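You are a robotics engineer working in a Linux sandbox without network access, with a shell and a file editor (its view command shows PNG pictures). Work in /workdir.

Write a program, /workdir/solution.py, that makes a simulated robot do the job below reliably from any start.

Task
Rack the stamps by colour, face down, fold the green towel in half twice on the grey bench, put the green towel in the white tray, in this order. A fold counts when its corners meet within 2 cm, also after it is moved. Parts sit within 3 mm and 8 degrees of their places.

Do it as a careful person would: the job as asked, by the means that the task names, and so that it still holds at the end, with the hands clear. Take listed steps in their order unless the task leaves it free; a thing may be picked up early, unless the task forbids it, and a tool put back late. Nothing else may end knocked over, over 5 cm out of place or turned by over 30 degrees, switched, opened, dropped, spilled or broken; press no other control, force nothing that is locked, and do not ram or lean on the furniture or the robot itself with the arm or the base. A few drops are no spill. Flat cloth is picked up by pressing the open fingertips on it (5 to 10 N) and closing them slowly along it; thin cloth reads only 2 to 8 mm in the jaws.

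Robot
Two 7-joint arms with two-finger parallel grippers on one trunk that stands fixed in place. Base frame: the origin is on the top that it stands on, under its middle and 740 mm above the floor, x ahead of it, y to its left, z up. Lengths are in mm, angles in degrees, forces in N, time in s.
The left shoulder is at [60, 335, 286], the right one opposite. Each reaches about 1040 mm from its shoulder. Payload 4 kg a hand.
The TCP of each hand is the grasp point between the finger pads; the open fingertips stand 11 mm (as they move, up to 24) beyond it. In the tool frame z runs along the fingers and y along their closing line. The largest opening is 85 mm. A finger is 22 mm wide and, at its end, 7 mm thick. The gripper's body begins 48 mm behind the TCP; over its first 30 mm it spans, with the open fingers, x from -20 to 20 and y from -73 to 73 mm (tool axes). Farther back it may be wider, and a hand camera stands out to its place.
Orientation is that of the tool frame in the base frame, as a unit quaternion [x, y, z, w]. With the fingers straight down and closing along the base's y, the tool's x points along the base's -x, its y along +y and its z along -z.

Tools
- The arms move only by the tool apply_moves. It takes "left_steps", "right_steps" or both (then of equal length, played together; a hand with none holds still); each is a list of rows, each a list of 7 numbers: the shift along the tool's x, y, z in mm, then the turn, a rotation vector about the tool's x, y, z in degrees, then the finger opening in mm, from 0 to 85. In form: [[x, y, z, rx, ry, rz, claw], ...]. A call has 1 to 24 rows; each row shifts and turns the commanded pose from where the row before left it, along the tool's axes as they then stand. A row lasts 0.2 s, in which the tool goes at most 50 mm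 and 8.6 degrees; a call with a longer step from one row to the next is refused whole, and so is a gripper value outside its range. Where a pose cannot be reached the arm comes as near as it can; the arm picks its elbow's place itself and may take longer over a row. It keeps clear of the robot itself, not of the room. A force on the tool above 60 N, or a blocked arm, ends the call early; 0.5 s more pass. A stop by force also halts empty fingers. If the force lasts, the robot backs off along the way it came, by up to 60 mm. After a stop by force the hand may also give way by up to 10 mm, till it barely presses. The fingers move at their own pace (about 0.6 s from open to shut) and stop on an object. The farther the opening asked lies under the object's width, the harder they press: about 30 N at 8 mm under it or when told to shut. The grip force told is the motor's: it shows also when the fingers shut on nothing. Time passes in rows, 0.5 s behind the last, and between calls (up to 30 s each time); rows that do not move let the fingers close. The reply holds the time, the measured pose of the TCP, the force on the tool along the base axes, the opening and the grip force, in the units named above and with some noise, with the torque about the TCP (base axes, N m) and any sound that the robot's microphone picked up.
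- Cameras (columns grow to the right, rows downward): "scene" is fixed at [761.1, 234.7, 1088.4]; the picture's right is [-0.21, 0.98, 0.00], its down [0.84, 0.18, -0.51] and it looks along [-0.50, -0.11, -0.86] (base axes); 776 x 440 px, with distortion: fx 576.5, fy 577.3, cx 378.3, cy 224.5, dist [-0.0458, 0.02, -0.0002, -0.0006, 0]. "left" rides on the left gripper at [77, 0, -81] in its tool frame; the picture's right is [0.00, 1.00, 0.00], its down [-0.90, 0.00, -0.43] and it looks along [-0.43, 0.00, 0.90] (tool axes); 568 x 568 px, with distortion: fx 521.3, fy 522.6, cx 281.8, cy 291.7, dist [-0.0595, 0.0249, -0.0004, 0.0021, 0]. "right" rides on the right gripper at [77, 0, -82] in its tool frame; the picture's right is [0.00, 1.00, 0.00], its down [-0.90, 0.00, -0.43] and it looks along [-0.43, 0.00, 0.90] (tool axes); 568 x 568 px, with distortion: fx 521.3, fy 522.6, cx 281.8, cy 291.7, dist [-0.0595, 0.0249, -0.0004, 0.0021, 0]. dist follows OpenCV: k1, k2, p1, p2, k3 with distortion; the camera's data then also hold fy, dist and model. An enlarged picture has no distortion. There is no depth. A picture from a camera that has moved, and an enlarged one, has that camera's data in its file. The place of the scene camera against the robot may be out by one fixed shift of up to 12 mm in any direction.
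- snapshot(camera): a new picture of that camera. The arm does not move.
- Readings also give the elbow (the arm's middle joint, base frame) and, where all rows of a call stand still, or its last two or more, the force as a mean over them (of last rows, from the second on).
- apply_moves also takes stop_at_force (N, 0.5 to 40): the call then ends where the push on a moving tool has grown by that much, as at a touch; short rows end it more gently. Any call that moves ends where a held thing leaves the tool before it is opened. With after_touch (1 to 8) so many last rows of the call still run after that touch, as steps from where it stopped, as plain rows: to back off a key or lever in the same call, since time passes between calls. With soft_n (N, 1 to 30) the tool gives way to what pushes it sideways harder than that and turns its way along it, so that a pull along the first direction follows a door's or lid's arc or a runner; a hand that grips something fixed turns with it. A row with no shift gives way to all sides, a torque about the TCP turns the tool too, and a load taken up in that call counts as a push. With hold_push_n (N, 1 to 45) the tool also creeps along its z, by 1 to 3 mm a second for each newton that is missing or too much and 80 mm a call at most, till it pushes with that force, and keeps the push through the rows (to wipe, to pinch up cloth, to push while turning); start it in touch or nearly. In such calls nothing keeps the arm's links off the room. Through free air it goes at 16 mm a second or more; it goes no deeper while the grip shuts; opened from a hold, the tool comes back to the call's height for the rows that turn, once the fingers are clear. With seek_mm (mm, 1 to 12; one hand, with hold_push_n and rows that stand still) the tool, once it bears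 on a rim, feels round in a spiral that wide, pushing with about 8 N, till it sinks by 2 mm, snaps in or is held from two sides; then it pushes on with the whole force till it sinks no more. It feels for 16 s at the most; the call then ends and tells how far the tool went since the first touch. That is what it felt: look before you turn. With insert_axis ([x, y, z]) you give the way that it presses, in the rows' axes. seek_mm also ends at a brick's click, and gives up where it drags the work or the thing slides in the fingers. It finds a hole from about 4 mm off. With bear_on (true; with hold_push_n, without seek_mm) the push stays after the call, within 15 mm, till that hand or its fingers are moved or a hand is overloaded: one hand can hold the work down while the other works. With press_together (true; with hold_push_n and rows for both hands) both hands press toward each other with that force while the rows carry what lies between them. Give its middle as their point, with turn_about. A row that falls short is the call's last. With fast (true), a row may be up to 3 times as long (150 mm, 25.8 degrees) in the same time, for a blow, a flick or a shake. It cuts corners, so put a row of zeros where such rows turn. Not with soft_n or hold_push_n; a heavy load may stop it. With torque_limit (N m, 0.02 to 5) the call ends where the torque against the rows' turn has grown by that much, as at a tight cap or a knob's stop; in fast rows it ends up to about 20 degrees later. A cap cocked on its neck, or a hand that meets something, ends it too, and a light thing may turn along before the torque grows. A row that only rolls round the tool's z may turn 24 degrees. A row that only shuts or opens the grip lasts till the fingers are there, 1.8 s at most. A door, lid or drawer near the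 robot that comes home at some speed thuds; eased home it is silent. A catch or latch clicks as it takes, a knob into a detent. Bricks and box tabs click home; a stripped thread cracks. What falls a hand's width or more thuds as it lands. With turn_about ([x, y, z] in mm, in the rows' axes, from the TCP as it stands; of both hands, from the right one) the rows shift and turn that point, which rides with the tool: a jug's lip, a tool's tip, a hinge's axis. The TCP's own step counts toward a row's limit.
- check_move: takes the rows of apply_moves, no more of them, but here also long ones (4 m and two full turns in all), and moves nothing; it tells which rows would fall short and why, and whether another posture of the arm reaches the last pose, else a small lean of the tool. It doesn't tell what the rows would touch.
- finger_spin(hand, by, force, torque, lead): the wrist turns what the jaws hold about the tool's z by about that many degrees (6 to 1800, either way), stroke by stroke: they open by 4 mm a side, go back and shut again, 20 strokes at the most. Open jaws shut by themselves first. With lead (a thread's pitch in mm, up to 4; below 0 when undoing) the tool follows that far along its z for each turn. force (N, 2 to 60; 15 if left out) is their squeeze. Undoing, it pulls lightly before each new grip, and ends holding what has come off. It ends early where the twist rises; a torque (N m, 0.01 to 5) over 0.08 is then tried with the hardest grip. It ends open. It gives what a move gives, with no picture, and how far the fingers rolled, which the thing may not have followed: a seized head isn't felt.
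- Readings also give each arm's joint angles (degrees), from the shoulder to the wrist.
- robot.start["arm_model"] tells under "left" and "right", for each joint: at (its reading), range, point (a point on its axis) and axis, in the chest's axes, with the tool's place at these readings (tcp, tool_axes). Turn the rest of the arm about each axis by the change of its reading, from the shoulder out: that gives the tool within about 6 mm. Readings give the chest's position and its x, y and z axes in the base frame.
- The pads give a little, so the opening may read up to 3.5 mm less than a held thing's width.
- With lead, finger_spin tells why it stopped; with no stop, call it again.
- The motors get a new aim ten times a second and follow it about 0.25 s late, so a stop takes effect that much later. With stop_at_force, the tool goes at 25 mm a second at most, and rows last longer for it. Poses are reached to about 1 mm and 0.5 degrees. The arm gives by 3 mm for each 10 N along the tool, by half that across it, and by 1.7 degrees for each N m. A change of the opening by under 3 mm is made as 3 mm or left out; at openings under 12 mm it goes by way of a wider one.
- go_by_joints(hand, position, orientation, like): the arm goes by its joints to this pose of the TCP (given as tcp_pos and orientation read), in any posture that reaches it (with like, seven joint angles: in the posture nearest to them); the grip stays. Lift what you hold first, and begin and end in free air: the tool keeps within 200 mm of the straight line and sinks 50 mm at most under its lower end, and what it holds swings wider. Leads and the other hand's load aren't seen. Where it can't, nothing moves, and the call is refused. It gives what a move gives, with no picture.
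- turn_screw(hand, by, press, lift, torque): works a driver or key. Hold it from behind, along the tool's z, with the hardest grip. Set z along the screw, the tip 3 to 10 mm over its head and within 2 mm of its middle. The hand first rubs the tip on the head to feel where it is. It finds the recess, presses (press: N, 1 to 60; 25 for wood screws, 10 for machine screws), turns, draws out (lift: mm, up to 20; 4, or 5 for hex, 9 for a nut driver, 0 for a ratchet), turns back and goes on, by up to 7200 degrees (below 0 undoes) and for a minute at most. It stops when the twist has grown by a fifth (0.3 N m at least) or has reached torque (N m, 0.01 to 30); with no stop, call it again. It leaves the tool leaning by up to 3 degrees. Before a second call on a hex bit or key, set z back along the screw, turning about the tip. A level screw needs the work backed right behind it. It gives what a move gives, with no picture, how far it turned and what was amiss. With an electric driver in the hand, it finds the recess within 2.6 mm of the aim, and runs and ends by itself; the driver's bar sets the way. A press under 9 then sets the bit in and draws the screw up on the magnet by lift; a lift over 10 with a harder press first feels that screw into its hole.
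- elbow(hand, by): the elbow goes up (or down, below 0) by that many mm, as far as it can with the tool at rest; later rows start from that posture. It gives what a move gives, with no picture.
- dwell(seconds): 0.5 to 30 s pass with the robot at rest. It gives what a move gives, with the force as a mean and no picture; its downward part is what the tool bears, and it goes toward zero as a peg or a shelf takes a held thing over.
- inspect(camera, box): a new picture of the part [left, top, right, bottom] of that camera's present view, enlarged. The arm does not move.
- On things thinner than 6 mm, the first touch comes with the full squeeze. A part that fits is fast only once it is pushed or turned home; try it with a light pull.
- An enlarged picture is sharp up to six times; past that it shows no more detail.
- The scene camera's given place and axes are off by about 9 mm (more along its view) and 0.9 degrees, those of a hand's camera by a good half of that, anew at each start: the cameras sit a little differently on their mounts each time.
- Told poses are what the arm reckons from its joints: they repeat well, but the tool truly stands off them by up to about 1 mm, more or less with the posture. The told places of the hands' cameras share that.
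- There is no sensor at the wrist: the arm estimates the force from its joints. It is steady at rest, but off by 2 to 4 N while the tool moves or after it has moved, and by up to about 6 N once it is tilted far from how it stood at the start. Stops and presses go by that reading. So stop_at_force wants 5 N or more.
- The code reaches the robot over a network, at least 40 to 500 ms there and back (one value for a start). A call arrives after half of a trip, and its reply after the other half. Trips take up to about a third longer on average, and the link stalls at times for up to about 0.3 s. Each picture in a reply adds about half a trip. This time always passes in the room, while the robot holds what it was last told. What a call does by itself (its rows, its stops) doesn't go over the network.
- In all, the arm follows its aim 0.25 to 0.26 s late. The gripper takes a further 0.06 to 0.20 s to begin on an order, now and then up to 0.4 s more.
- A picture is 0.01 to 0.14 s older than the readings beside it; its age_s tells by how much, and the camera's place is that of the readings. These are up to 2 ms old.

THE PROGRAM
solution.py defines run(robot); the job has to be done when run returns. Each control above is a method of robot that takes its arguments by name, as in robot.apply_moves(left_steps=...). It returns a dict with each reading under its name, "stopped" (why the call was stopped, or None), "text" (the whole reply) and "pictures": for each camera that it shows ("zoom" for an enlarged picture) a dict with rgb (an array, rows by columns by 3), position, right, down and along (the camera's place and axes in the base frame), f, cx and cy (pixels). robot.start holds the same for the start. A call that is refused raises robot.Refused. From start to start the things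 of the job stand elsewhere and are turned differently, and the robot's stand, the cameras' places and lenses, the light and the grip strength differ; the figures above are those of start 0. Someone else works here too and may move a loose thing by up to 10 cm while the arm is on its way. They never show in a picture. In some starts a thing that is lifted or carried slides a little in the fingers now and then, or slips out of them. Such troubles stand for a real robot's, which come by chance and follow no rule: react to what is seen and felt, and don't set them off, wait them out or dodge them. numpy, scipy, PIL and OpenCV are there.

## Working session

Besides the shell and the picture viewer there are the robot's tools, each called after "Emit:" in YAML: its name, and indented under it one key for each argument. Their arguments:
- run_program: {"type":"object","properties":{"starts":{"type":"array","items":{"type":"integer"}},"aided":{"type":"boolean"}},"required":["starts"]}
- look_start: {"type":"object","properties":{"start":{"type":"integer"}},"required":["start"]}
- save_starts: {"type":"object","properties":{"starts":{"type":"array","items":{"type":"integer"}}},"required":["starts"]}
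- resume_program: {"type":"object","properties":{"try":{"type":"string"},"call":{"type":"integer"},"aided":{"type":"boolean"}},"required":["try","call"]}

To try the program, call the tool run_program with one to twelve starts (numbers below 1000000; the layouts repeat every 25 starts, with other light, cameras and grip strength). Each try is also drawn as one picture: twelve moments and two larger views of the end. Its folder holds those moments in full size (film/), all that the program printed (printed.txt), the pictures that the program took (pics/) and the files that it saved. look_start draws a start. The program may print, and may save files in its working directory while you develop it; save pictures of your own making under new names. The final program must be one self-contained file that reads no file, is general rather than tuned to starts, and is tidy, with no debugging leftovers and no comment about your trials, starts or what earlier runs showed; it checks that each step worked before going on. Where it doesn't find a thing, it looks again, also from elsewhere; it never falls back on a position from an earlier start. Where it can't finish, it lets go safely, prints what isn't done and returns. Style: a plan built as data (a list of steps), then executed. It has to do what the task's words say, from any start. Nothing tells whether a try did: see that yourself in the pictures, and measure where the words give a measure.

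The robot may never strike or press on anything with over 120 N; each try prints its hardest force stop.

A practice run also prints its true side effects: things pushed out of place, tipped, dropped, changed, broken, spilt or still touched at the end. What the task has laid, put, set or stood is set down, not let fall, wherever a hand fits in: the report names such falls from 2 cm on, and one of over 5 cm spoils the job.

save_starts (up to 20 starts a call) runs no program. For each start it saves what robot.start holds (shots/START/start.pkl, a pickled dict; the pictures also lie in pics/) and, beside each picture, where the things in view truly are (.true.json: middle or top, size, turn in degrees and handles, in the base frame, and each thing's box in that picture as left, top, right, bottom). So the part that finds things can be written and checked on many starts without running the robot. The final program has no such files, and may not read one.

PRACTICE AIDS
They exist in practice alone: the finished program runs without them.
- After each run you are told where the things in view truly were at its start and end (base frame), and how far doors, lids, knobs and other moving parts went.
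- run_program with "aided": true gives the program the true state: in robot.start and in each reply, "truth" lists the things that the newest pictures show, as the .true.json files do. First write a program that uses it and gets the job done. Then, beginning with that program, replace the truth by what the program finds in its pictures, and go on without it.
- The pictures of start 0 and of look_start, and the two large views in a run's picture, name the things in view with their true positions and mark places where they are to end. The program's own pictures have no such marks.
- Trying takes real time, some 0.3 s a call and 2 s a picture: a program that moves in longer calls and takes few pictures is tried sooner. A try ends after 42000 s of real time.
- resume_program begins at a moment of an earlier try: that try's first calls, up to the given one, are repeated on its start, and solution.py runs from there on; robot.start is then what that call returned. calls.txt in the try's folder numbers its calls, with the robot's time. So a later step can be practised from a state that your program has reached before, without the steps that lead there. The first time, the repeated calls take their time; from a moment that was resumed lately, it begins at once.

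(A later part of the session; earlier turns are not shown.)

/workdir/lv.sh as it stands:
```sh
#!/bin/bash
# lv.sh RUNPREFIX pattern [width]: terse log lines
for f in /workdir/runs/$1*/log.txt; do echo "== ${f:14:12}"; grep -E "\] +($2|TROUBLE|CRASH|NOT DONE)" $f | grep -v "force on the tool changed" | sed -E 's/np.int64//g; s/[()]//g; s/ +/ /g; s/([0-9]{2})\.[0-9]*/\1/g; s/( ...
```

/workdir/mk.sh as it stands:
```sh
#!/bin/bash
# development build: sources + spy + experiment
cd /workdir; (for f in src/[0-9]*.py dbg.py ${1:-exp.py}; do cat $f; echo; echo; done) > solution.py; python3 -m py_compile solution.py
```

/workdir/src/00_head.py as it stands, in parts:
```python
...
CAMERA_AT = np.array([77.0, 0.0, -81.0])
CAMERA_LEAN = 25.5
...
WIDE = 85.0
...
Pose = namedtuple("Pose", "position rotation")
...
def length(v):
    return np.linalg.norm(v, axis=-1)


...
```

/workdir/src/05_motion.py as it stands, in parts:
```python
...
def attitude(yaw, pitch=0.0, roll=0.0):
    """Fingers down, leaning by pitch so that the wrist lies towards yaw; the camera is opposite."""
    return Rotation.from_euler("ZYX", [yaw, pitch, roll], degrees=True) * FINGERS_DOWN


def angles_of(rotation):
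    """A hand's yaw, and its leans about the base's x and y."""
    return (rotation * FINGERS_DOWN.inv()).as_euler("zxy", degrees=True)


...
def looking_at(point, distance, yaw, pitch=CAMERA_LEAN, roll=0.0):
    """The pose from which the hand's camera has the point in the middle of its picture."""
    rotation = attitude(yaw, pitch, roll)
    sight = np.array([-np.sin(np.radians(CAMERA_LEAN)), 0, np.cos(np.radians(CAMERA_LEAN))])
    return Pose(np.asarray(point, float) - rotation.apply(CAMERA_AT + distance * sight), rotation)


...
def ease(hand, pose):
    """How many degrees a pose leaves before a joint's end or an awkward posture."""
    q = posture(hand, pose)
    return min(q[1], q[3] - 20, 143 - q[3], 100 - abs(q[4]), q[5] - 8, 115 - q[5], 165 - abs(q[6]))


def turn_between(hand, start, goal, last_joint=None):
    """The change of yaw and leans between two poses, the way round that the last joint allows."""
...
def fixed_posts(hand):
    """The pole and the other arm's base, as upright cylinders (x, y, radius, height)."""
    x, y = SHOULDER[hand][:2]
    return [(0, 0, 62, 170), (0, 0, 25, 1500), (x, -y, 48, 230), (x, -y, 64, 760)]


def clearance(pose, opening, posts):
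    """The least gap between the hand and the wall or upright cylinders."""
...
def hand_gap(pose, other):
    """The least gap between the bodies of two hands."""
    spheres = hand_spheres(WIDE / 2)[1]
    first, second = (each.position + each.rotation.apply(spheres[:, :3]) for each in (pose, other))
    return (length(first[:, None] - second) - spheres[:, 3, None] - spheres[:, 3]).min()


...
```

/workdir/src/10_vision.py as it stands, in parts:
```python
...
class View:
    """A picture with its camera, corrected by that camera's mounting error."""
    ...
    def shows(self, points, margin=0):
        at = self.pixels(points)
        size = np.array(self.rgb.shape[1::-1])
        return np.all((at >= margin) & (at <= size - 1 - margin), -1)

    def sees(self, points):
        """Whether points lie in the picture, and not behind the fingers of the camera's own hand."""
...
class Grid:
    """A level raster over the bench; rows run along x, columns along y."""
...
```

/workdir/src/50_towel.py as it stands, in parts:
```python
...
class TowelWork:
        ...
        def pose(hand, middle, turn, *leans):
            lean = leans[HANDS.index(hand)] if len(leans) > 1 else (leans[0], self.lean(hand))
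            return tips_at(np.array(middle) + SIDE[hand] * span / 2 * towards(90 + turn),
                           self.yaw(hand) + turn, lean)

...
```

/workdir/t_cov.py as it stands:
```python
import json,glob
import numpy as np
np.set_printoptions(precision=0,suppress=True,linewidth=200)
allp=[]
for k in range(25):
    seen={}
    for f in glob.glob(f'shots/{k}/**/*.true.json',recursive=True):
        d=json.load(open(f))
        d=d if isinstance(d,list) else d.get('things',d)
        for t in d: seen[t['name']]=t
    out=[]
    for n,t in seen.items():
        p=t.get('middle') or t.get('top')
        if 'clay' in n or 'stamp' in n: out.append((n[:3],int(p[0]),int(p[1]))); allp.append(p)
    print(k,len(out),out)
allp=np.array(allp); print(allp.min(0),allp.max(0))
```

```bash
cd /workdir && ls -R shots/13; python3 -c "
import json,glob
for f in glob.glob('shots/13/**/*.true.json',recursive=True):
    d=json.load(open(f)); print(f); 
    for t in (d if isinstance(d,list) else d.get('things',d)): print(str(t)[:260])
" | head -50
```

```text
shots/13:
pics
start.pkl

shots/13/pics:
000_left.json
000_left.png
000_left.true.json
000_right.json
000_right.png
000_right.true.json
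000_scene.json
000_scene.png
000_scene.true.json
shots/13/pics/000_scene.true.json
{'name': 'red clay stamp', 'centre': [337.0, -38.0, 25.0], 'size': [22.0, 22.0, 50.0], 'yaw': -29.0, 'tilt': 0, 'foot_top_z': [0.0, 50.0], 'box': [318, 288, 332, 316]}
{'name': 'orange clay stamp', 'centre': [75.0, -256.0, 25.0], 'size': [22.0, 22.0, 50.0], 'yaw': -54.0, 'tilt': 0, 'foot_top_z': [0.0, 50.0], 'box': [234, 202, 246, 225]}
{'name': 'yellow clay stamp', 'centre': [268.0, -307.0, 25.0], 'size': [22.0, 22.0, 50.0], 'yaw': 21.0, 'tilt': 0, 'foot_top_z': [0.0, 50.0], 'box': [182, 257, 198, 284]}
{'name': 'green clay stamp', 'centre': [229.0, -112.0, 25.0], 'size': [22.0, 22.0, 50.0], 'yaw': -45.0, 'tilt': 0, 'foot_top_z': [0.0, 50.0], 'box': [287, 249, 301, 274]}
{'name': 'blue clay stamp', 'centre': [226.0, -226.0, 25.0], 'size': [22.0, 22.0, 50.0], 'yaw': 64.0, 'tilt': 0, 'foot_top_z': [0.0, 50.0], 'box': [229, 246, 244, 271]}
{'name': 'purple clay stamp', 'centre': [323.0, -157.0, 25.0], 'size': [22.0, 22.0, 50.0], 'yaw': 66.0, 'tilt': 0, 'foot_top_z': [0.0, 50.0], 'box': [254, 280, 268, 308]}
{'name': 'pink clay stamp', 'centre': [367.0, -250.0, 25.0], 'size': [22.0, 22.0, 50.0], 'yaw': 57.0, 'tilt': 0, 'foot_top_z': [0.0, 50.0], 'box': [196, 294, 213, 323]}
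{'name': 'white clay stamp', 'centre': [240.0, -163.0, 25.0], 'size': [22.0, 22.0, 50.0], 'yaw': 125.0, 'tilt': 0, 'foot_top_z': [0.0, 50.0], 'box': [260, 251, 274, 278]}
{'name': 'black clay stamp', 'centre': [240.0, 18.0, 25.0], 'size': [22.0, 22.0, 50.0], 'yaw': -5.0, 'tilt': 0, 'foot_top_z': [0.0, 50.0], 'box': [355, 255, 366, 281]}
{'name': 'green towel', 'centre': [179.0, 123.0, 20.0], 'corners': [[12.0, 123.0, 1.0], [120.0, 16.0, 1.0], [296.0, 171.0, 1.0], [192.0, 216.0, 22.0]], 'top_z': 63.0, 'own_corners': [[291.0, 185.0, 1.0], [193.0, 156.0, 1.0], [12.0, 123.0, 1.0], [120.0, 16.0, 1
{'name': 'grey bench', 'top': [100.0, 150.0, 0.0], 'size': [1190.0, 690.0], 'yaw': 90.0}
{'name': 'towel tray', 'top': [250.0, 510.0, 4.0], 'size': [216.0, 266.0], 'yaw': 90.0}
shots/13/pics/000_right.true.json
{'name': 'red clay stamp', 'centre': [337.0, -38.0, 25.0], 'size': [22.0, 22.0, 50.0], 'yaw': -29.0, 'tilt': 0, 'foot_top_z': [0.0, 50.0]}
{'name': 'orange clay stamp', 'centre': [75.0, -256.0, 25.0], 'size': [22.0, 22.0, 50.0], 'yaw': -54.0, 'tilt': 0, 'foot_top_z': [0.0, 50.0]}
{'name': 'yellow clay stamp', 'centre': [268.0, -307.0, 25.0], 'size': [22.0, 22.0, 50.0], 'yaw': 21.0, 'tilt': 0, 'foot_top_z': [0.0, 50.0]}
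{'name': 'green clay stamp', 'centre': [229.0, -112.0, 25.0], 'size': [22.0, 22.0, 50.0], 'yaw': -45.0, 'tilt': 0, 'foot_top_z': [0.0, 50.0]}
{'name': 'blue clay stamp', 'centre': [226.0, -226.0, 25.0], 'size': [22.0, 22.0, 50.0], 'yaw': 64.0, 'tilt': 0, 'foot_top_z': [0.0, 50.0]}
{'name': 'purple clay stamp', 'centre': [323.0, -157.0, 25.0], 'size': [22.0, 22.0, 50.0], 'yaw': 66.0, 'tilt': 0, 'foot_top_z': [0.0, 50.0]}
{'name': 'pink clay stamp', 'centre': [367.0, -250.0, 25.0], 'size': [22.0, 22.0, 50.0], 'yaw': 57.0, 'tilt': 0, 'foot_top_z': [0.0, 50.0]}
{'name': 'white clay stamp', 'centre': [240.0, -163.0, 25.0], 'size': [22.0, 22.0, 50.0], 'yaw': 125.0, 'tilt': 0, 'foot_top_z': [0.0, 50.0]}
{'name': 'black clay stamp', 'centre': [240.0, 18.0, 25.0], 'size': [22.0, 22.0, 50.0], 'yaw': -5.0, 'tilt': 0, 'foot_top_z': [0.0, 50.0]}
{'name': 'green towel', 'centre': [179.0, 123.0, 20.0], 'corners': [[12.0, 123.0, 1.0], [120.0, 16.0, 1.0], [296.0, 171.0, 1.0], [192.0, 216.0, 22.0]], 'top_z': 63.0, 'own_corners': [[291.0, 185.0, 1.0], [193.0, 156.0, 1.0], [12.0, 123.0, 1.0], [120.0, 16.0, 1
{'name': 'grey bench', 'top': [100.0, 150.0, 0.0], 'size': [1190.0, 690.0], 'yaw': 90.0}
{'name': 'towel tray', 'top': [250.0, 510.0, 4.0], 'size': [216.0, 266.0], 'yaw': 90.0}
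shots/13/pics/000_left.true.json
{'name': 'red clay stamp', 'centre': [337.0, -38.0, 25.0], 'size': [22.0, 22.0, 50.0], 'yaw': -29.0, 'tilt': 0, 'foot_top_z': [0.0, 50.0], 'box': [-11, 22, -7, 40]}
{'name': 'orange clay stamp', 'centre': [75.0, -256.0, 25.0], 'size': [22.0, 22.0, 50.0], 'yaw': -54.0, 'tilt': 0, 'foot_top_z': [0.0, 50.0]}
{'name': 'yellow clay stamp', 'centre': [268.0, -307.0, 25.0], 'size': [22.0, 22.0, 50.0], 'yaw': 21.0, 'tilt': 0, 'foot_top_z': [0.0, 50.0]}
{'name': 'green clay stamp', 'centre': [229.0, -112.0, 25.0], 'size': [22.0, 22.0, 50.0], 'yaw': -45.0, 'tilt': 0, 'foot_top_z': [0.0, 50.0]}
{'name': 'blue clay stamp', 'centre': [226.0, -226.0, 25.0], 'size': [22.0, 22.0, 50.0], 'yaw': 64.0, 'tilt': 0, 'foot_top_z': [0.0, 50.0]}
{'name': 'purple clay stamp', 'centre': [323.0, -157.0, 25.0], 'size': [22.0, 22.0, 50.0], 'yaw': 66.0, 'tilt': 0, 'foot_top_z': [0.0, 50.0]}
{'name': 'pink clay stamp', 'centre': [367.0, -250.0, 25.0], 'size': [22.0, 22.0, 50.0], 'yaw': 57.0, 'tilt': 0, 'foot_top_z': [0.0, 50.0]}
{'name': 'white clay stamp', 'centre': [240.0, -163.0, 25.0], 'size': [22.0, 22.0, 50.0], 'yaw': 125.0, 'tilt': 0, 'foot_top_z': [0.0, 50.0]}
{'name': 'black clay stamp', 'centre': [240.0, 18.0, 25.0], 'size': [22.0, 22.0, 50.0], 'yaw': -5.0, 'tilt': 0, 'foot_top_z': [0.0, 50.0]}
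{'name': 'green towel', 'centre': [179.0, 123.0, 20.0], 'corners': [[12.0, 123.0, 1.0], [120.0, 16.0, 1.0], [296.0, 171.0, 1.0], [192.0, 216.0, 22.0]], 'top_z': 63.0, 'own_corners': [[291.0, 185.0, 1.0], [193.0, 156.0, 1.0], [12.0, 123.0, 1.0], [120.0, 16.0, 1
{'name': 'grey bench', 'top': [100.0, 150.0, 0.0], 'size': [1190.0, 690.0], 'yaw': 90.0}
{'name': 'towel tray', 'top': [250.0, 510.0, 4.0], 'size': [216.0, 266.0], 'yaw': 90.0}
```

```bash
cd /workdir && sed -i "s/t.get('middle') or t.get('top')/t.get('centre')/" t_cov.py && python3 t_cov.py | cut -c1-250; cat raw.py
```

```text
0 9 [('red', 395, -85), ('ora', 279, -160), ('yel', 426, -265), ('gre', 268, -88), ('blu', 289, -46), ('pur', 271, -237), ('pin', 353, -228), ('whi', 188, -277), ('bla', 217, 8)]
1 9 [('red', 403, -48), ('ora', 259, -208), ('yel', 366, 11), ('gre', 241, -1), ('blu', 218, -195), ('pur', 209, -254), ('pin', 372, -186), ('whi', 261, -287), ('bla', 304, -25)]
2 9 [('red', 369, -4), ('ora', 207, -249), ('yel', 292, -328), ('gre', 294, -65), ('blu', 223, -165), ('pur', 262, -270), ('pin', 315, -395), ('whi', 346, -259), ('bla', 242, -42)]
3 9 [('red', 371, -33), ('ora', 188, -269), ('yel', 309, -105), ('gre', 246, 41), ('blu', 248, -110), ('pur', 346, -204), ('pin', 338, -390), ('whi', 240, -380), ('bla', 242, -228)]
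4 9 [('red', 376, 12), ('ora', 278, -166), ('yel', 414, -240), ('gre', 301, -48), ('blu', 180, -36), ('pur', 267, -259), ('pin', 355, -327), ('whi', 366, -237), ('bla', 362, -69)]
5 9 [('red', 407, -3), ('ora', 205, -285), ('yel', 303, -49), ('gre', 208, -75), ('blu', 253, -256), ('pur', 272, -113), ('pin', 386, -247), ('whi', 287, -352), ('bla', 387, -99)]
6 9 [('red', 399, -126), ('ora', 211, -328), ('yel', 414, -191), ('gre', 323, -8), ('blu', 228, -150), ('pur', 245, -205), ('pin', 333, -214), ('whi', 242, -255), ('bla', 276, -149)]
7 9 [('red', 385, -158), ('ora', 305, -275), ('yel', 352, -202), ('gre', 277, 1), ('blu', 264, -126), ('pur', 222, -287), ('pin', 432, -317), ('whi', 364, -313), ('bla', 399, -104)]
8 9 [('red', 276, 43), ('ora', 145, -313), ('yel', 377, -142), ('gre', 220, -27), ('blu', 235, -145), ('pur', 294, -156), ('pin', 367, -225), ('whi', 249, -292), ('bla', 221, -74)]
9 9 [('red', 332, 25), ('ora', 249, -235), ('yel', 356, -112), ('gre', 219, -13), ('blu', 248, -94), ('pur', 294, -176), ('pin', 411, -188), ('whi', 240, -182), ('bla', 361, 83)]
10 9 [('red', 310, -48), ('ora', 193, -313), ('yel', 378, -194), ('gre', 319, 44), ('blu', 249, -153), ('pur', 262, -314), ('pin', 421, -192), ('whi', 330, -189), ('bla', 388, -42)]
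11 9 [('red', 379, 22), ('ora', 219, -219), ('yel', 418, -142), ('gre', 225, 56), ('blu', 243, -175), ('pur', 286, -94), ('pin', 306, -178), ('whi', 226, -129), ('bla', 272, -17)]
12 9 [('red', 382, -82), ('ora', 306, -110), ('yel', 387, -182), ('gre', 255, -56), ('blu', 270, -207), ('pur', 234, -294), ('pin', 343, -248), ('whi', 327, -166), ('bla', 231, -127)]
13 9 [('red', 337, -38), ('ora', 75, -256), ('yel', 268, -307), ('gre', 229, -112), ('blu', 226, -226), ('pur', 323, -157), ('pin', 367, -250), ('whi', 240, -163), ('bla', 240, 18)]
14 9 [('red', 355, -64), ('ora', 178, -294), ('yel', 302, -68), ('gre', 218, -116), ('blu', 204, -59), ('pur', 341, -181), ('pin', 356, -286), ('whi', 231, -243), ('bla', 355, 6)]
15 9 [('red', 283, -9), ('ora', 226, -230), ('yel', 268, -311), ('gre', 243, -69), ('blu', 218, -139), ('pur', 359, -152), ('pin', 409, -131), ('whi', 407, -176), ('bla', 325, -48)]
16 9 [('red', 316, -28), ('ora', 303, -355), ('yel', 405, -93), ('gre', 223, -42), ('blu', 276, -136), ('pur', 378, -177), ('pin', 343, -308), ('whi', 191, -300), ('bla', 317, -101)]
17 9 [('red', 338, -52), ('ora', 176, -295), ('yel', 336, -246), ('gre', 222, 15), ('blu', 381, -101), ('pur', 220, -213), ('pin', 402, -274), ('whi', 310, -374), ('bla', 282, -140)]
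18 9 [('red', 265, -38), ('ora', 240, -220), ('yel', 371, -77), ('gre', 179, -42), ('blu', 220, -168), ('pur', 335, -133), ('pin', 292, -298), ('whi', 196, -345), ('bla', 274, -137)]
19 9 [('red', 283, 29), ('ora', 161, -307), ('yel', 325, -60), ('gre', 265, -22), ('blu', 228, -160), ('pur', 391, -76), ('pin', 401, -144), ('whi', 377, -252), ('bla', 380, -30)]
20 9 [('red', 404, -58), ('ora', 213, -247), ('yel', 397, -170), ('gre', 222, -106), ('blu', 225, -151), ('pur', 298, -206), ('pin', 375, -364), ('whi', 385, -254), ('bla', 352, -133)]
21 9 [('red', 410, -84), ('ora', 145, -282), ('yel', 307, -147), ('gre', 289, 38), ('blu', 261, -91), ('pur', 381, -168), ('pin', 321, -191), ('whi', 263, -373), ('bla', 218, 12)]
22 9 [('red', 392, -22), ('ora', 311, -103), ('yel', 399, -126), ('gre', 267, -31), ('blu', 230, -119), ('pur', 333, -192), ('pin', 383, -203), ('whi', 386, -246), ('bla', 366, 53)]
23 9 [('red', 351, -158), ('ora', 220, -210), ('yel', 417, -212), ('gre', 269, -57), ('blu', 220, -122), ('pur', 190, -291), ('pin', 391, -310), ('whi', 228, -375), ('bla', 371, -51)]
24 9 [('red', 366, -119), ('ora', 272, -146), ('yel', 309, -306), ('gre', 302, -3), ('blu', 300, -52), ('pur', 295, -199), ('pin', 418, -270), ('whi', 274, -262), ('bla', 377, 13)]
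[  75. -395.   25.] [432.  83.  25.]
# raw.py cols size 062/209:n,n-m ... (negative n = counted from the end): tiles a final build's own pictures
import sys,glob,os
from PIL import Image,ImageDraw
a=sys.argv; c,s=int(a[1]),int(a[2]); ims=[]
for spec in a[3:]:
    r,ns=spec.split(':'); fs=sorted(glob.glob(f"/workdir/runs/{r.replace('/','_start')}/pics/*.png"),key=lambda f:int(os.path.basename(f).split('_')[0])); fs=[f for f in fs if 'scene' not in f]
    num=lambda f:int(os.path.basename(f).split('_')[0])
    for n in ns.split(','):
        if n[0]=='e': lo,hi=(n[1:].split('-')*2)[:2]; sel=fs[len(fs)-int(lo):len(fs)-int(hi)+1]
        else: lo,hi=(n.split('-')*2)[:2]; sel=[f for f in fs if int(lo)<=num(f)<=int(hi)]
        for f in sel: im=Image.open(f).convert('RGB'); im.thumbnail((s,s)); ImageDraw.Draw(im).text((4,4),f'{r[-3:]} {os.path.basename(f)[:-4]}',fill=(255,0,0)); ims.append(im)
M=Image.new('RGB',(c*s,s*((len(ims)+c-1)//c)))
for k,i in enumerate(ims): M.paste(i,((k%c)*s,(k//c)*s))
M.save('/workdir/view/a.png')
```

```bash
cd /workdir && cat > t_cov2.py <<'E'
exec(open('load.py').read())
def fake(pose):
    R=pose.rotation; s,c=np.sin(np.radians(25.5)),np.cos(np.radians(25.5))
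    pic=dict(rgb=np.zeros((568,568,3)),f=521,cx=284,cy=284,position=pose.position+R.apply(CAMERA_AT),right=R.apply([0,1,0]),down=R.apply([-c,0,-s]),along=R.apply([-s,0,c]))
    return View(pic,None,(pose,85))
other=Pose(np.array([610.0,-180,615]),attitude(-75,0,50))
def choose(cur,point,distance,hand='left'):
    def merit(pose):
        gap=min(clearance(pose,WIDE,fixed_posts(hand)),hand_gap(pose,other))
        room=min(ease(hand,pose),gap/2,15)
        return room-abs(turn_between(hand,cur,pose)[0])/50+length(angles_of(pose.rotation)[1:])/5
    poses=[looking_at(point,distance,yaw,pitch) for yaw in range(0,360,15) for pitch in (CAMERA_LEAN,12)]
    p=max(poses,key=merit); return p,ease(hand,p),clearance(p,WIDE,fixed_posts(hand))
def cover(stations,distance,cur):
    g=Grid((0,-440),(461,221),50,20); n=np.zeros(g.shape,int)
    for x,y in stations:
        cur,e,c=choose(cur,[x,y,50],distance); print((x,y),angles_of(cur.rotation).round(),round(e),round(c))
        v=fake(cur); ok=v.shows(g.points,25)&v.sees(g.points)
        n+=ok
    for r,row in zip(g.points[:,0,0],n): print(int(r),'\t',''.join(str(min(k,9)) if k else '.' for k in row))
    return cur
cur=looking_at([140,-170,30],215,220,-5)
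cur=cover(((220, -100), (220, -265), (340, -290), (340, -110), (340, 70), (240, 70)),330,cur)
cur=cover(eval(sys.argv[1]),int(sys.argv[2]),cur)
E
python3 t_cov2.py "((130,110),(120,-80),(120,-230),(190,-330),(350,-330),(360,-180),(360,-20),(340,130))" 290
```

```text
(220, -100) [-166.    6.  -25.] 25 53
(220, -265) [123. -22. -13.] 23 32
(340, -290) [123. -22. -13.] 31 122
(340, -110) [ 90. -26.   0.] 15 238
(340, 70) [ 42. -18.  19.] 19 294
(240, 70) [14. -6. 25.] 17 196
0 	 ..................................
20 	 ..................................
40 	 ...................1..............
60 	 .............1..11111.......1111..
80 	 .....111..11222111111...11111111..
100 	 ...111111112222111112211111111111.
120 	 ..1111111112222212222211122111111.
140 	 111111111112222222222222322211111.
160 	 111111111112222232222223322221111.
180 	 1111121112234333343222333222221111
200 	 1111222113344333343223333322222111
220 	 1122222224444433344233333322222211
240 	 2222222224444443333444444322222221
260 	 122222222344444332444444433222221.
280 	 11222222234444432344444443322222..
300 	 112222222344443333444444433222221.
320 	 111222222344444443344444433222222.
340 	 1112222223344454433334444332222221
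360 	 1111222223344334433333433222222221
380 	 1111222223343332333222333222222211
400 	 1111122223233322122222233222111111
420 	 .111112212222111112222232111111111
440 	 .11111211222221111122222211111111.
460 	 ..11111112222211111.111.11111111..
(130, 110) [-14.   6.  25.] 13 106
(120, -80) [-14.   6.  25.] 29 91
(120, -230) [ 0.  0. 26.] 27 24
(190, -330) [ 28. -12.  22.] 26 37
(350, -330) [ 57. -22.  13.] 27 86
(360, -180) [ 57. -22.  13.] 35 236
(360, -20) [ 57. -22.  13.] 23 275
(340, 130) [ 57. -22.  13.] 15 299
0 	 ....1111211112222211112211111111..
20 	 ....112221112222221111222221111111
40 	 ....122222112222221111222221111111
60 	 ...1222222212222221112222221111111
80 	 .111222222212222221112222211111111
100 	 1111222222232222221112222211111111
120 	 1111222222232222221112222211111111
140 	 1111222222222222221111222211111111
160 	 1112222222222222221111222122111111
180 	 1112222222331222112211222222221111
200 	 11222232223323221122222112222221.1
220 	 122222333333233312222222222222221.
240 	 1222223334433333222222223222222211
260 	 2222222344433221233221123332222111
280 	 2222222233322111221111222211222111
300 	 1112222333321112221111222211111111
320 	 1111223332222122222212222222111111
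340 	 1111123222222222222222222222211111
360 	 1111122222222322222233222222221111
380 	 1111122222222222222232222222211111
400 	 1111222222223222222232222222211111
420 	 1111222222222222222211222222111111
440 	 1111112222221122222111122221111111
460 	 .111111122211111222111111221.11111
```

```bash
cd /workdir && ./lv.sh 070_start338 'lying|survey|== ' 200 | tail -12; ./lv.sh 070_start342 'STEP (5|11|12)|ends|fold|laid|face|sharp|hem|keep' 190
```

```text
348 TROUBLE check the rack not in the rack: orange stamp
370 lying orange stamp 0.0 [82 -252 11] 225 {'name': 'orange clay stamp','centre': [75,-256,25],'size': [22,22,50],'yaw': -54,'tilt': 0,'foot_top_z': [0.0,50]}
374 TROUBLE2 the fingers met something beside the stamp
414 survey {'green': 6,4,'blue': 7,4,'purple': 8,4,'white': 10,5,'red': 3,3,'black': 11,4,'yellow': 5,2,'pink': 9,6} 0 8
423 TROUBLE check the rack not in the rack: orange stamp
445 lying orange stamp 0.0 [83 -252 11] 225 {'name': 'orange clay stamp','centre': [75,-256,25],'size': [22,22,50],'yaw': -54,'tilt': 0,'foot_top_z': [0.0,50]}
449 TROUBLE2 the fingers met something beside the stamp
488 survey {'green': 6,4,'blue': 7,4,'purple': 8,2,'white': 10,5,'red': 3,3,'black': 11,4,'yellow': 5,2,'pink': 9,6} 0 8
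497 TROUBLE check the rack not in the rack: orange stamp
519 lying orange stamp 0.0 [83 -252 11] 225 {'name': 'orange clay stamp','centre': [75,-256,25],'size': [22,22,50],'yaw': -54,'tilt': 0,'foot_top_z': [0.0,50]}
523 TROUBLE2 the fingers met something beside the stamp
523 NOT DONE check the rack
== 070_start342
286 STEP 5 take the towel by a corner
415 hem [1.7,[366,-37],[381,192],21,[133,93]] T[[348,34,1],[394,213,4],[164,189,176],[165,-27,152]]
415 TROUBLE spread the towel the towel does not lie flat
415 keep right right ['left','right']
419 STEP 5 take the towel by a corner
476 hem [2.9,[389,-15],[388,173],5,[109,93]] T[[382,98,1],[401,194,4],[162,199,183],[158,-19,156]]
476 TROUBLE spread the towel the towel does not lie flat
476 keep left left ['left','right']
481 STEP 5 take the towel by a corner
542 hem [0.4,[372,-123],[383,175],7,[95,97]] T[[390,-97,6],[396,197,4],[177,206,173],[161,-60,191]]
554 hem [0.2,[389,-98],[398,196],3,[89,93]] T[[390,-98,6],[396,197,4],[289,202,3],[267,-67,9]]
554 sharp 85 0.8
554 sharp 90 0.0
568 face [[-0.3,-1.4,2.4],2.0,[0.4,-0.5,2.2],2.0]
570 STEP 11 lay half of the towel down
577 ends {[359,202],[329,-88]} 293 T[[273,-79,114],[274,215,112],[361,201,1],[315,-78,6]]
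577 sharp 94 3.5
577 sharp 91 9.8
577 TROUBLE lay half of the towel down a corner of the towel is rolled up
585 hem [0.4,[326,-86],[364,199],12,[106,97]] T[[284,-81,6],[279,216,3],[361,201,1],[316,-79,6]]
610 face [[-2.1,-0.2,9.2],2.0,[0.5,0.2,1.8],9.2]
614 STEP 11 lay half of the towel down
619 TROUBLE lay half of the towel down a corner of the towel is rolled up
629 hem [0.2,[360,-87],[364,207],2,[90,92]] T[[361,-86,5],[362,210,2],[289,215,2],[271,-72,7]]
629 sharp 86 0.2
629 sharp 89 0.1
644 face [[0.4,0.,1.4],1.5,[0.3,0.8,0.3],1.5]
646 STEP 11 lay half of the towel down
653 ends {[357,211],[340,-81]} 293 T[[275,-78,113],[274,217,110],[360,211,1],[326,-72,6]]
653 sharp 99 3.0
653 sharp 89 10
653 TROUBLE lay half of the towel down a corner of the towel is rolled up
661 hem [0.4,[336,-78],[361,210],13,[103,101]] T[[289,-78,5],[285,217,3],[360,211,1],[326,-72,6]]
661 TROUBLE find the towel's flat side the towel does not come smooth
665 STEP 5 take the towel by a corner
745 hem [0.5,[373,-124],[401,175],8,[97,97]] T[[392,-97,8],[414,197,5],[163,205,177],[173,-55,189]]
756 hem [0.3,[391,-99],[416,196],3,[90,91]] T[[392,-97,8],[414,197,5],[267,212,9],[273,-59,19]]
756 sharp 87 0.0
756 sharp 88 0.4
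771 face [[-1.3,-1.3,3.4],2.0,[-0.7,0.4,0.7],1.5]
773 STEP 11 lay half of the towel down
780 ends {[352,214],[335,-77]} 292 T[[275,-77,112],[274,217,112],[353,215,1],[322,-69,6]]
780 sharp 94 4.2
780 sharp 101 13
780 TROUBLE lay half of the towel down a corner of the towel is rolled up
788 hem [0.5,[331,-75],[353,215],17,[115,96]] T[[283,-79,6],[283,218,4],[353,215,1],[323,-70,4]]
813 face [[-1.5,0.4,7.2],2.5,[-0.4,0.2,1.7],10]
817 STEP 11 lay half of the towel down
822 TROUBLE lay half of the towel down a corner of the towel is rolled up
832 hem [0.3,[360,-87],[361,209],1,[92,90]] T[[361,-85,6],[359,211,3],[288,212,4],[269,-75,7]]
832 sharp 88 0.2
832 sharp 86 0.3
847 face [[-0.1,0.6,4. ],2.0,[0.2,0.1,3.9],2.0]
849 STEP 11 lay half of the towel down
856 ends {[360,198],[330,-94]} 294 T[[273,-78,114],[274,218,107],[363,198,1],[317,-84,6]]
856 sharp 95 2.2
856 sharp 88 9.5
856 TROUBLE lay half of the towel down a corner of the towel is rolled up
864 hem [0.3,[327,-91],[365,196],11,[103,97]] T[[283,-80,7],[274,217,3],[363,198,1],[316,-85,6]]
864 TROUBLE find the towel's flat side the towel does not come smooth
868 STEP 5 take the towel by a corner
958 hem None T[[378,-133,9],[418,159,13],[173,205,194],[167,-52,193]]
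958 TROUBLE spread the towel the towel does not lie flat
958 keep left left ['left','right']
963 STEP 5 take the towel by a corner
998 TROUBLE take the towel by a short side the towel's short side does not lie free
1006 STEP 5 take the towel by a corner
1070 TROUBLE take the towel by a short side no free corner of the towel is to be seen
1070 keep left None ['left','right']
1075 STEP 5 take the towel by a corner
1126 TROUBLE take the towel by a short side no free corner of the towel is to be seen
1126 keep left None ['left','right']
1131 STEP 5 take the towel by a corner
1194 hem [1.0,[246,-86],[366,184],30,[104,77]] T[[160,-72,178],[169,214,168],[377,206,1],[262,-51,6]]
1194 TROUBLE spread the towel the towel does not lie flat
1194 keep left left ['left','right']
1199 STEP 5 take the towel by a corner
1276 hem [1.0,[325,-76],[326,223],29,[116,84]] T[[170,-67,190],[170,207,188],[338,243,1],[340,-46,6]]
1284 hem [0.5,[352,-49],[339,243],16,[101,93]] T[[275,-69,4],[260,200,2],[338,243,1],[340,-46,6]]
1284 sharp 96 15
1308 face [[1.7,0.2,6.6],2.0,[2.2,0.7,1.3],2.5]
1312 STEP 11 lay half of the towel down
1317 TROUBLE lay half of the towel down a corner of the towel is rolled up
1327 hem [0.3,[354,-92],[359,205],4,[83,93]] T[[355,-90,10],[357,204,12],[292,209,2],[274,-74,10]]
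1327 sharp 79 0.3
1327 sharp 89 1.5
1342 face [[0.7,0.5,5.4],1.5,[-0.2,0.3,6.3],2.0]
1344 STEP 11 lay half of the towel down
1351 ends {[359,191],[323,-97]} 291 T[[273,-76,117],[273,217,107],[362,190,1],[307,-89,7]]
1351 sharp 96 1.5
1351 sharp 90 9.0
1351 TROUBLE lay half of the towel down the towel does not lie down straight
1359 hem [0.3,[325,-91],[363,190],11,[105,98]] T[[294,-76,12],[277,216,5],[362,191,1],[313,-89,5]]
1359 sharp 100 9.9
1359 sharp 96 1.8
1373 face [[0.8,0.5,4.4],2.0,[1.1,1.3,0.5],2.8]
1375 STEP 11 lay half of the towel down
1382 ends {[369,193],[350,-106]} 300 T[[348,-103,8],[369,193,5],[275,215,106],[273,-71,98]]
1382 sharp 86 0.0
1382 sharp 78 0.6
1382 TROUBLE lay half of the towel down the towel does not lie down straight
1390 hem [0.3,[347,-104],[372,192],1,[88,91]] T[[348,-103,8],[369,193,5],[293,207,1],[295,-64,9]]
1390 sharp 85 0.3
1390 sharp 88 0.1
1404 face [[0.5,0.8,1.3],1.5,[0.7,0.3,0.9],1.5]
1406 STEP 11 lay half of the towel down
1413 ends {[351,212],[327,-81]} 294 T[[273,-77,111],[274,218,108],[353,212,1],[312,-75,6]]
1413 sharp 94 2.5
1413 sharp 90 9.0
1413 STEP 12 fold the towel in half
1419 laid T[[344,-77,19],[349,216,8],[353,212,1],[317,-76,3]]
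1436 fold T[[437,142,20],[143,137,8],[146,143,1],[437,112,3]]
1436 fold is 0.1 [0.4 -6.5] 99
1450 face [[-0.5,0.6,9.4],2.8,[-0.4,1.5,1.3],2.5]
1458 ends {[375,128],[379,-62]} 190 T[[320,130,84],[370,134,1],[381,124,8],[319,99,81]]
1458 sharp 111 5.5
1458 sharp 98 2.9
1463 laid T[[373,133,15],[370,134,1],[381,124,6],[374,102,12]]
1467 fold T[[373,133,15],[370,134,1],[381,124,6],[374,102,12]]
1467 fold is 2.8 [3.6 0.8] 105
1490 face [[-1.6,0.5,9.4],8.5,[-2.6,1.,8.3],4.8]
1519 fold T[[330,604,15],[331,605,5],[340,594,11],[329,573,12]]
1519 fold is -1.7 [-2.6 -1.3] 101
```

```bash
cd /workdir && cat dbg.py; cat pics2.py; cat resume.py
```

```text
# ---- development only
import pickle as _pickle, time as _time
np.set_printoptions(precision=2, suppress=True, linewidth=220)
class Spy:
    cur = None
    def __init__(s, robot):
        s._r = robot; s.start = robot.start; s.Refused = robot.Refused; s.n = 0; s.shots = []; s.last = robot.start; s.truth = robot.start.get('truth'); Spy.cur = s; s.tag = ''; s.t0 = _time.time()
        s.logf = open('log.txt', 'w')
    def __getattr__(s, name):
        f = getattr(s._r, name)
        def call(**kw):
            r = f(**kw); s.n += 1
            if 'left_tcp_pos' in r: s.last = r
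            if 'right_elbow' in r and r['right_elbow'][1] < -345 and name != 'dwell': log('  [wall]', r['right_elbow'], r['right_tcp_pos'])
            if r.get('stopped'): log('  [stop]', r['stopped'][:110])
            for k in r:
                if 'sound' in k or 'hear' in k: log('  [sound]', k, r[k])
            for c, p in (r.get('pictures') or {}).items():
                s.truth = r.get('truth')
                s.shots.append(dict(n=s.n, cam=kw.get('camera', c), kind=c, tag=s.tag, pic=dict(p, rgb=cv2.imencode('.jpg', np.ascontiguousarray(p['rgb'][..., ::-1]).astype('uint8'), [cv2.IMWRITE_JPEG_QUALITY, 95])[1]), truth=r.get('truth'), last={k: v for k, v in s.last.items() if k not in ('pictures', 'text', 'truth')}))
            return r
        return call
    def save(s, **extra):
        _pickle.dump(dict(shots=[x for x in s.shots if x['tag'] == '' or x['tag'] > 2], **extra), open('shots.pkl', 'wb')); _pickle.dump(extra, open('marks.pkl', 'wb')); s.logf.flush()
def log(*a):
    s = Spy.cur
    if s is None: print(*a); return
    print(f"[{s.n} {s.last.get('t')}s {_time.time()-s.t0:.0f}]", *[str(x).replace('array', '').replace('np.float64', '').replace('\n', '') for x in a], file=s.logf, flush=True)
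def thing(name):
    return next((t for t in (Spy.cur.truth or []) if t['name'].startswith(name)), None)
def watch(arms, paths):
    for h, path in paths.items():
        e = [ease(h, p) for p in path]; k = int(np.argmin(e)); q = arms.reading[h + "_joint angles"]
        if e[k] < 2: log("  [ease]", h, k, len(e), path[k].position.round(), posture(h, path[k]).round())
        if abs(q[2]) > 75 or q[1] < 0: log("  [joints]", h, q)
def towel():
    t = thing("green towel"); return t and "T" + str(np.array(t["own_corners"]).astype(int).tolist()).replace(" ", "")
def peek(arms, half=230, at=None):
    r = arms.robot; v = View(r.start0["pictures"]["scene"]) if "start0" in vars(r) else None
    if v is None: r.start0 = r.snapshot(camera="scene"); v = View(r.start0["pictures"]["scene"])
    P = np.array(at if at is not None else arms.tips("left") * (1, 1, 0.5) - (0, 50, 0), float); u = v.pixels(P); k = v.focal[0] * half / length(P - v.origin); H, W = v.rgb.shape[:2]
    r.inspect(camera="scene", box=[int(max(0, u[0] - k)), int(max(0, u[1] - k)), int(min(W, u[0] + k)), int(min(H, u[1] + k))]); return towel()
MARKS = []
def owners(plan):
    o = {type(s.action.__self__).__name__: s.action.__self__ for s in plan if hasattr(s.action, "__self__")}; o["Arms"] = o["StampWork"].arms; return o
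def mark(at, plan):
    log("STEP", at, plan[at].aim); Spy.cur.tag = at
    MARKS.append((Spy.cur.n, at, _pickle.dumps({k: {a: b for a, b in vars(o).items() if a not in ("arms", "robot", "reading", "hold")} for k, o in owners(plan).items()})))
    if at > globals().get("LAST", 99) or sum(m[1] == 5 for m in MARKS) > globals().get("CYCLES", 99): raise KeyboardInterrupt
def side_pose(target, hand="left", dist=480):
    best = None; sight = np.array([-np.sin(np.radians(CAMERA_LEAN)), 0, np.cos(np.radians(CAMERA_LEAN))])
    for az in (30, 45, 60, 75, 90):
        for el in (15, 30):
            for roll in (0, 90, 180, 270):
                r = attitude(az * SIDE[hand], 90 - el + CAMERA_LEAN) * Rotation.from_rotvec(sight * roll, degrees=True)
                p = Pose(np.array(target, float) - r.apply(CAMERA_AT + dist * sight), r); e = min(ease(hand, p), 10) - el / 10
                if best is None or e > best[0]: best = (e, p, az, el, roll)
    return best
# pics2.py cols size RUN:n,n,n RUN:n,n ...: tile of chosen pictures
exec(open('/workdir/load.py').read())
a=sys.argv; s=int(a[2]); ims=[]
for spec in a[3:]:
    r,ns=spec.split(':'); d,vs=shots(r if '_' in r else r.replace('/','_start'))
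    for n in ns.split(','):
        lo,hi=(n.split('-')*2)[:2]
        for v in vs:
            if int(lo)<=v.n<=int(hi) and v.rgb.shape[:2]!=(440,776):
                im=Image.fromarray(v.rgb.astype('uint8')); im.thumbnail((s,s)) if max(im.size)>s else None; ImageDraw.Draw(im).text((4,4),f'{r[-3:]} {v.n}',fill=(255,0,0)); ims.append(im)
tile(ims,int(a[1]))
# resume.py RUN STEP [k]: builds solution.py to go on from the k-th (default first) beginning of STEP in RUN
import sys,pickle,subprocess
d=pickle.load(open(f'/workdir/runs/{sys.argv[1]}/marks.pkl','rb')); m=[x for x in d['marks'] if x[1]==int(sys.argv[2])][int(sys.argv[3]) if len(sys.argv)>3 else 0]
open('/workdir/_state.py','w').write(f'RESUME = {m!r}\n'); import os; subprocess.run(['/workdir/mk.sh','_state.py '+os.environ.get('X','')+' exp.py']); print('call',m[0])
```

```bash
cd /workdir && python3 pics2.py 4 420 070/342:574-577,583-585,1411-1413,1419,1434-1436,1517-1519
```

```text
(no output)
```

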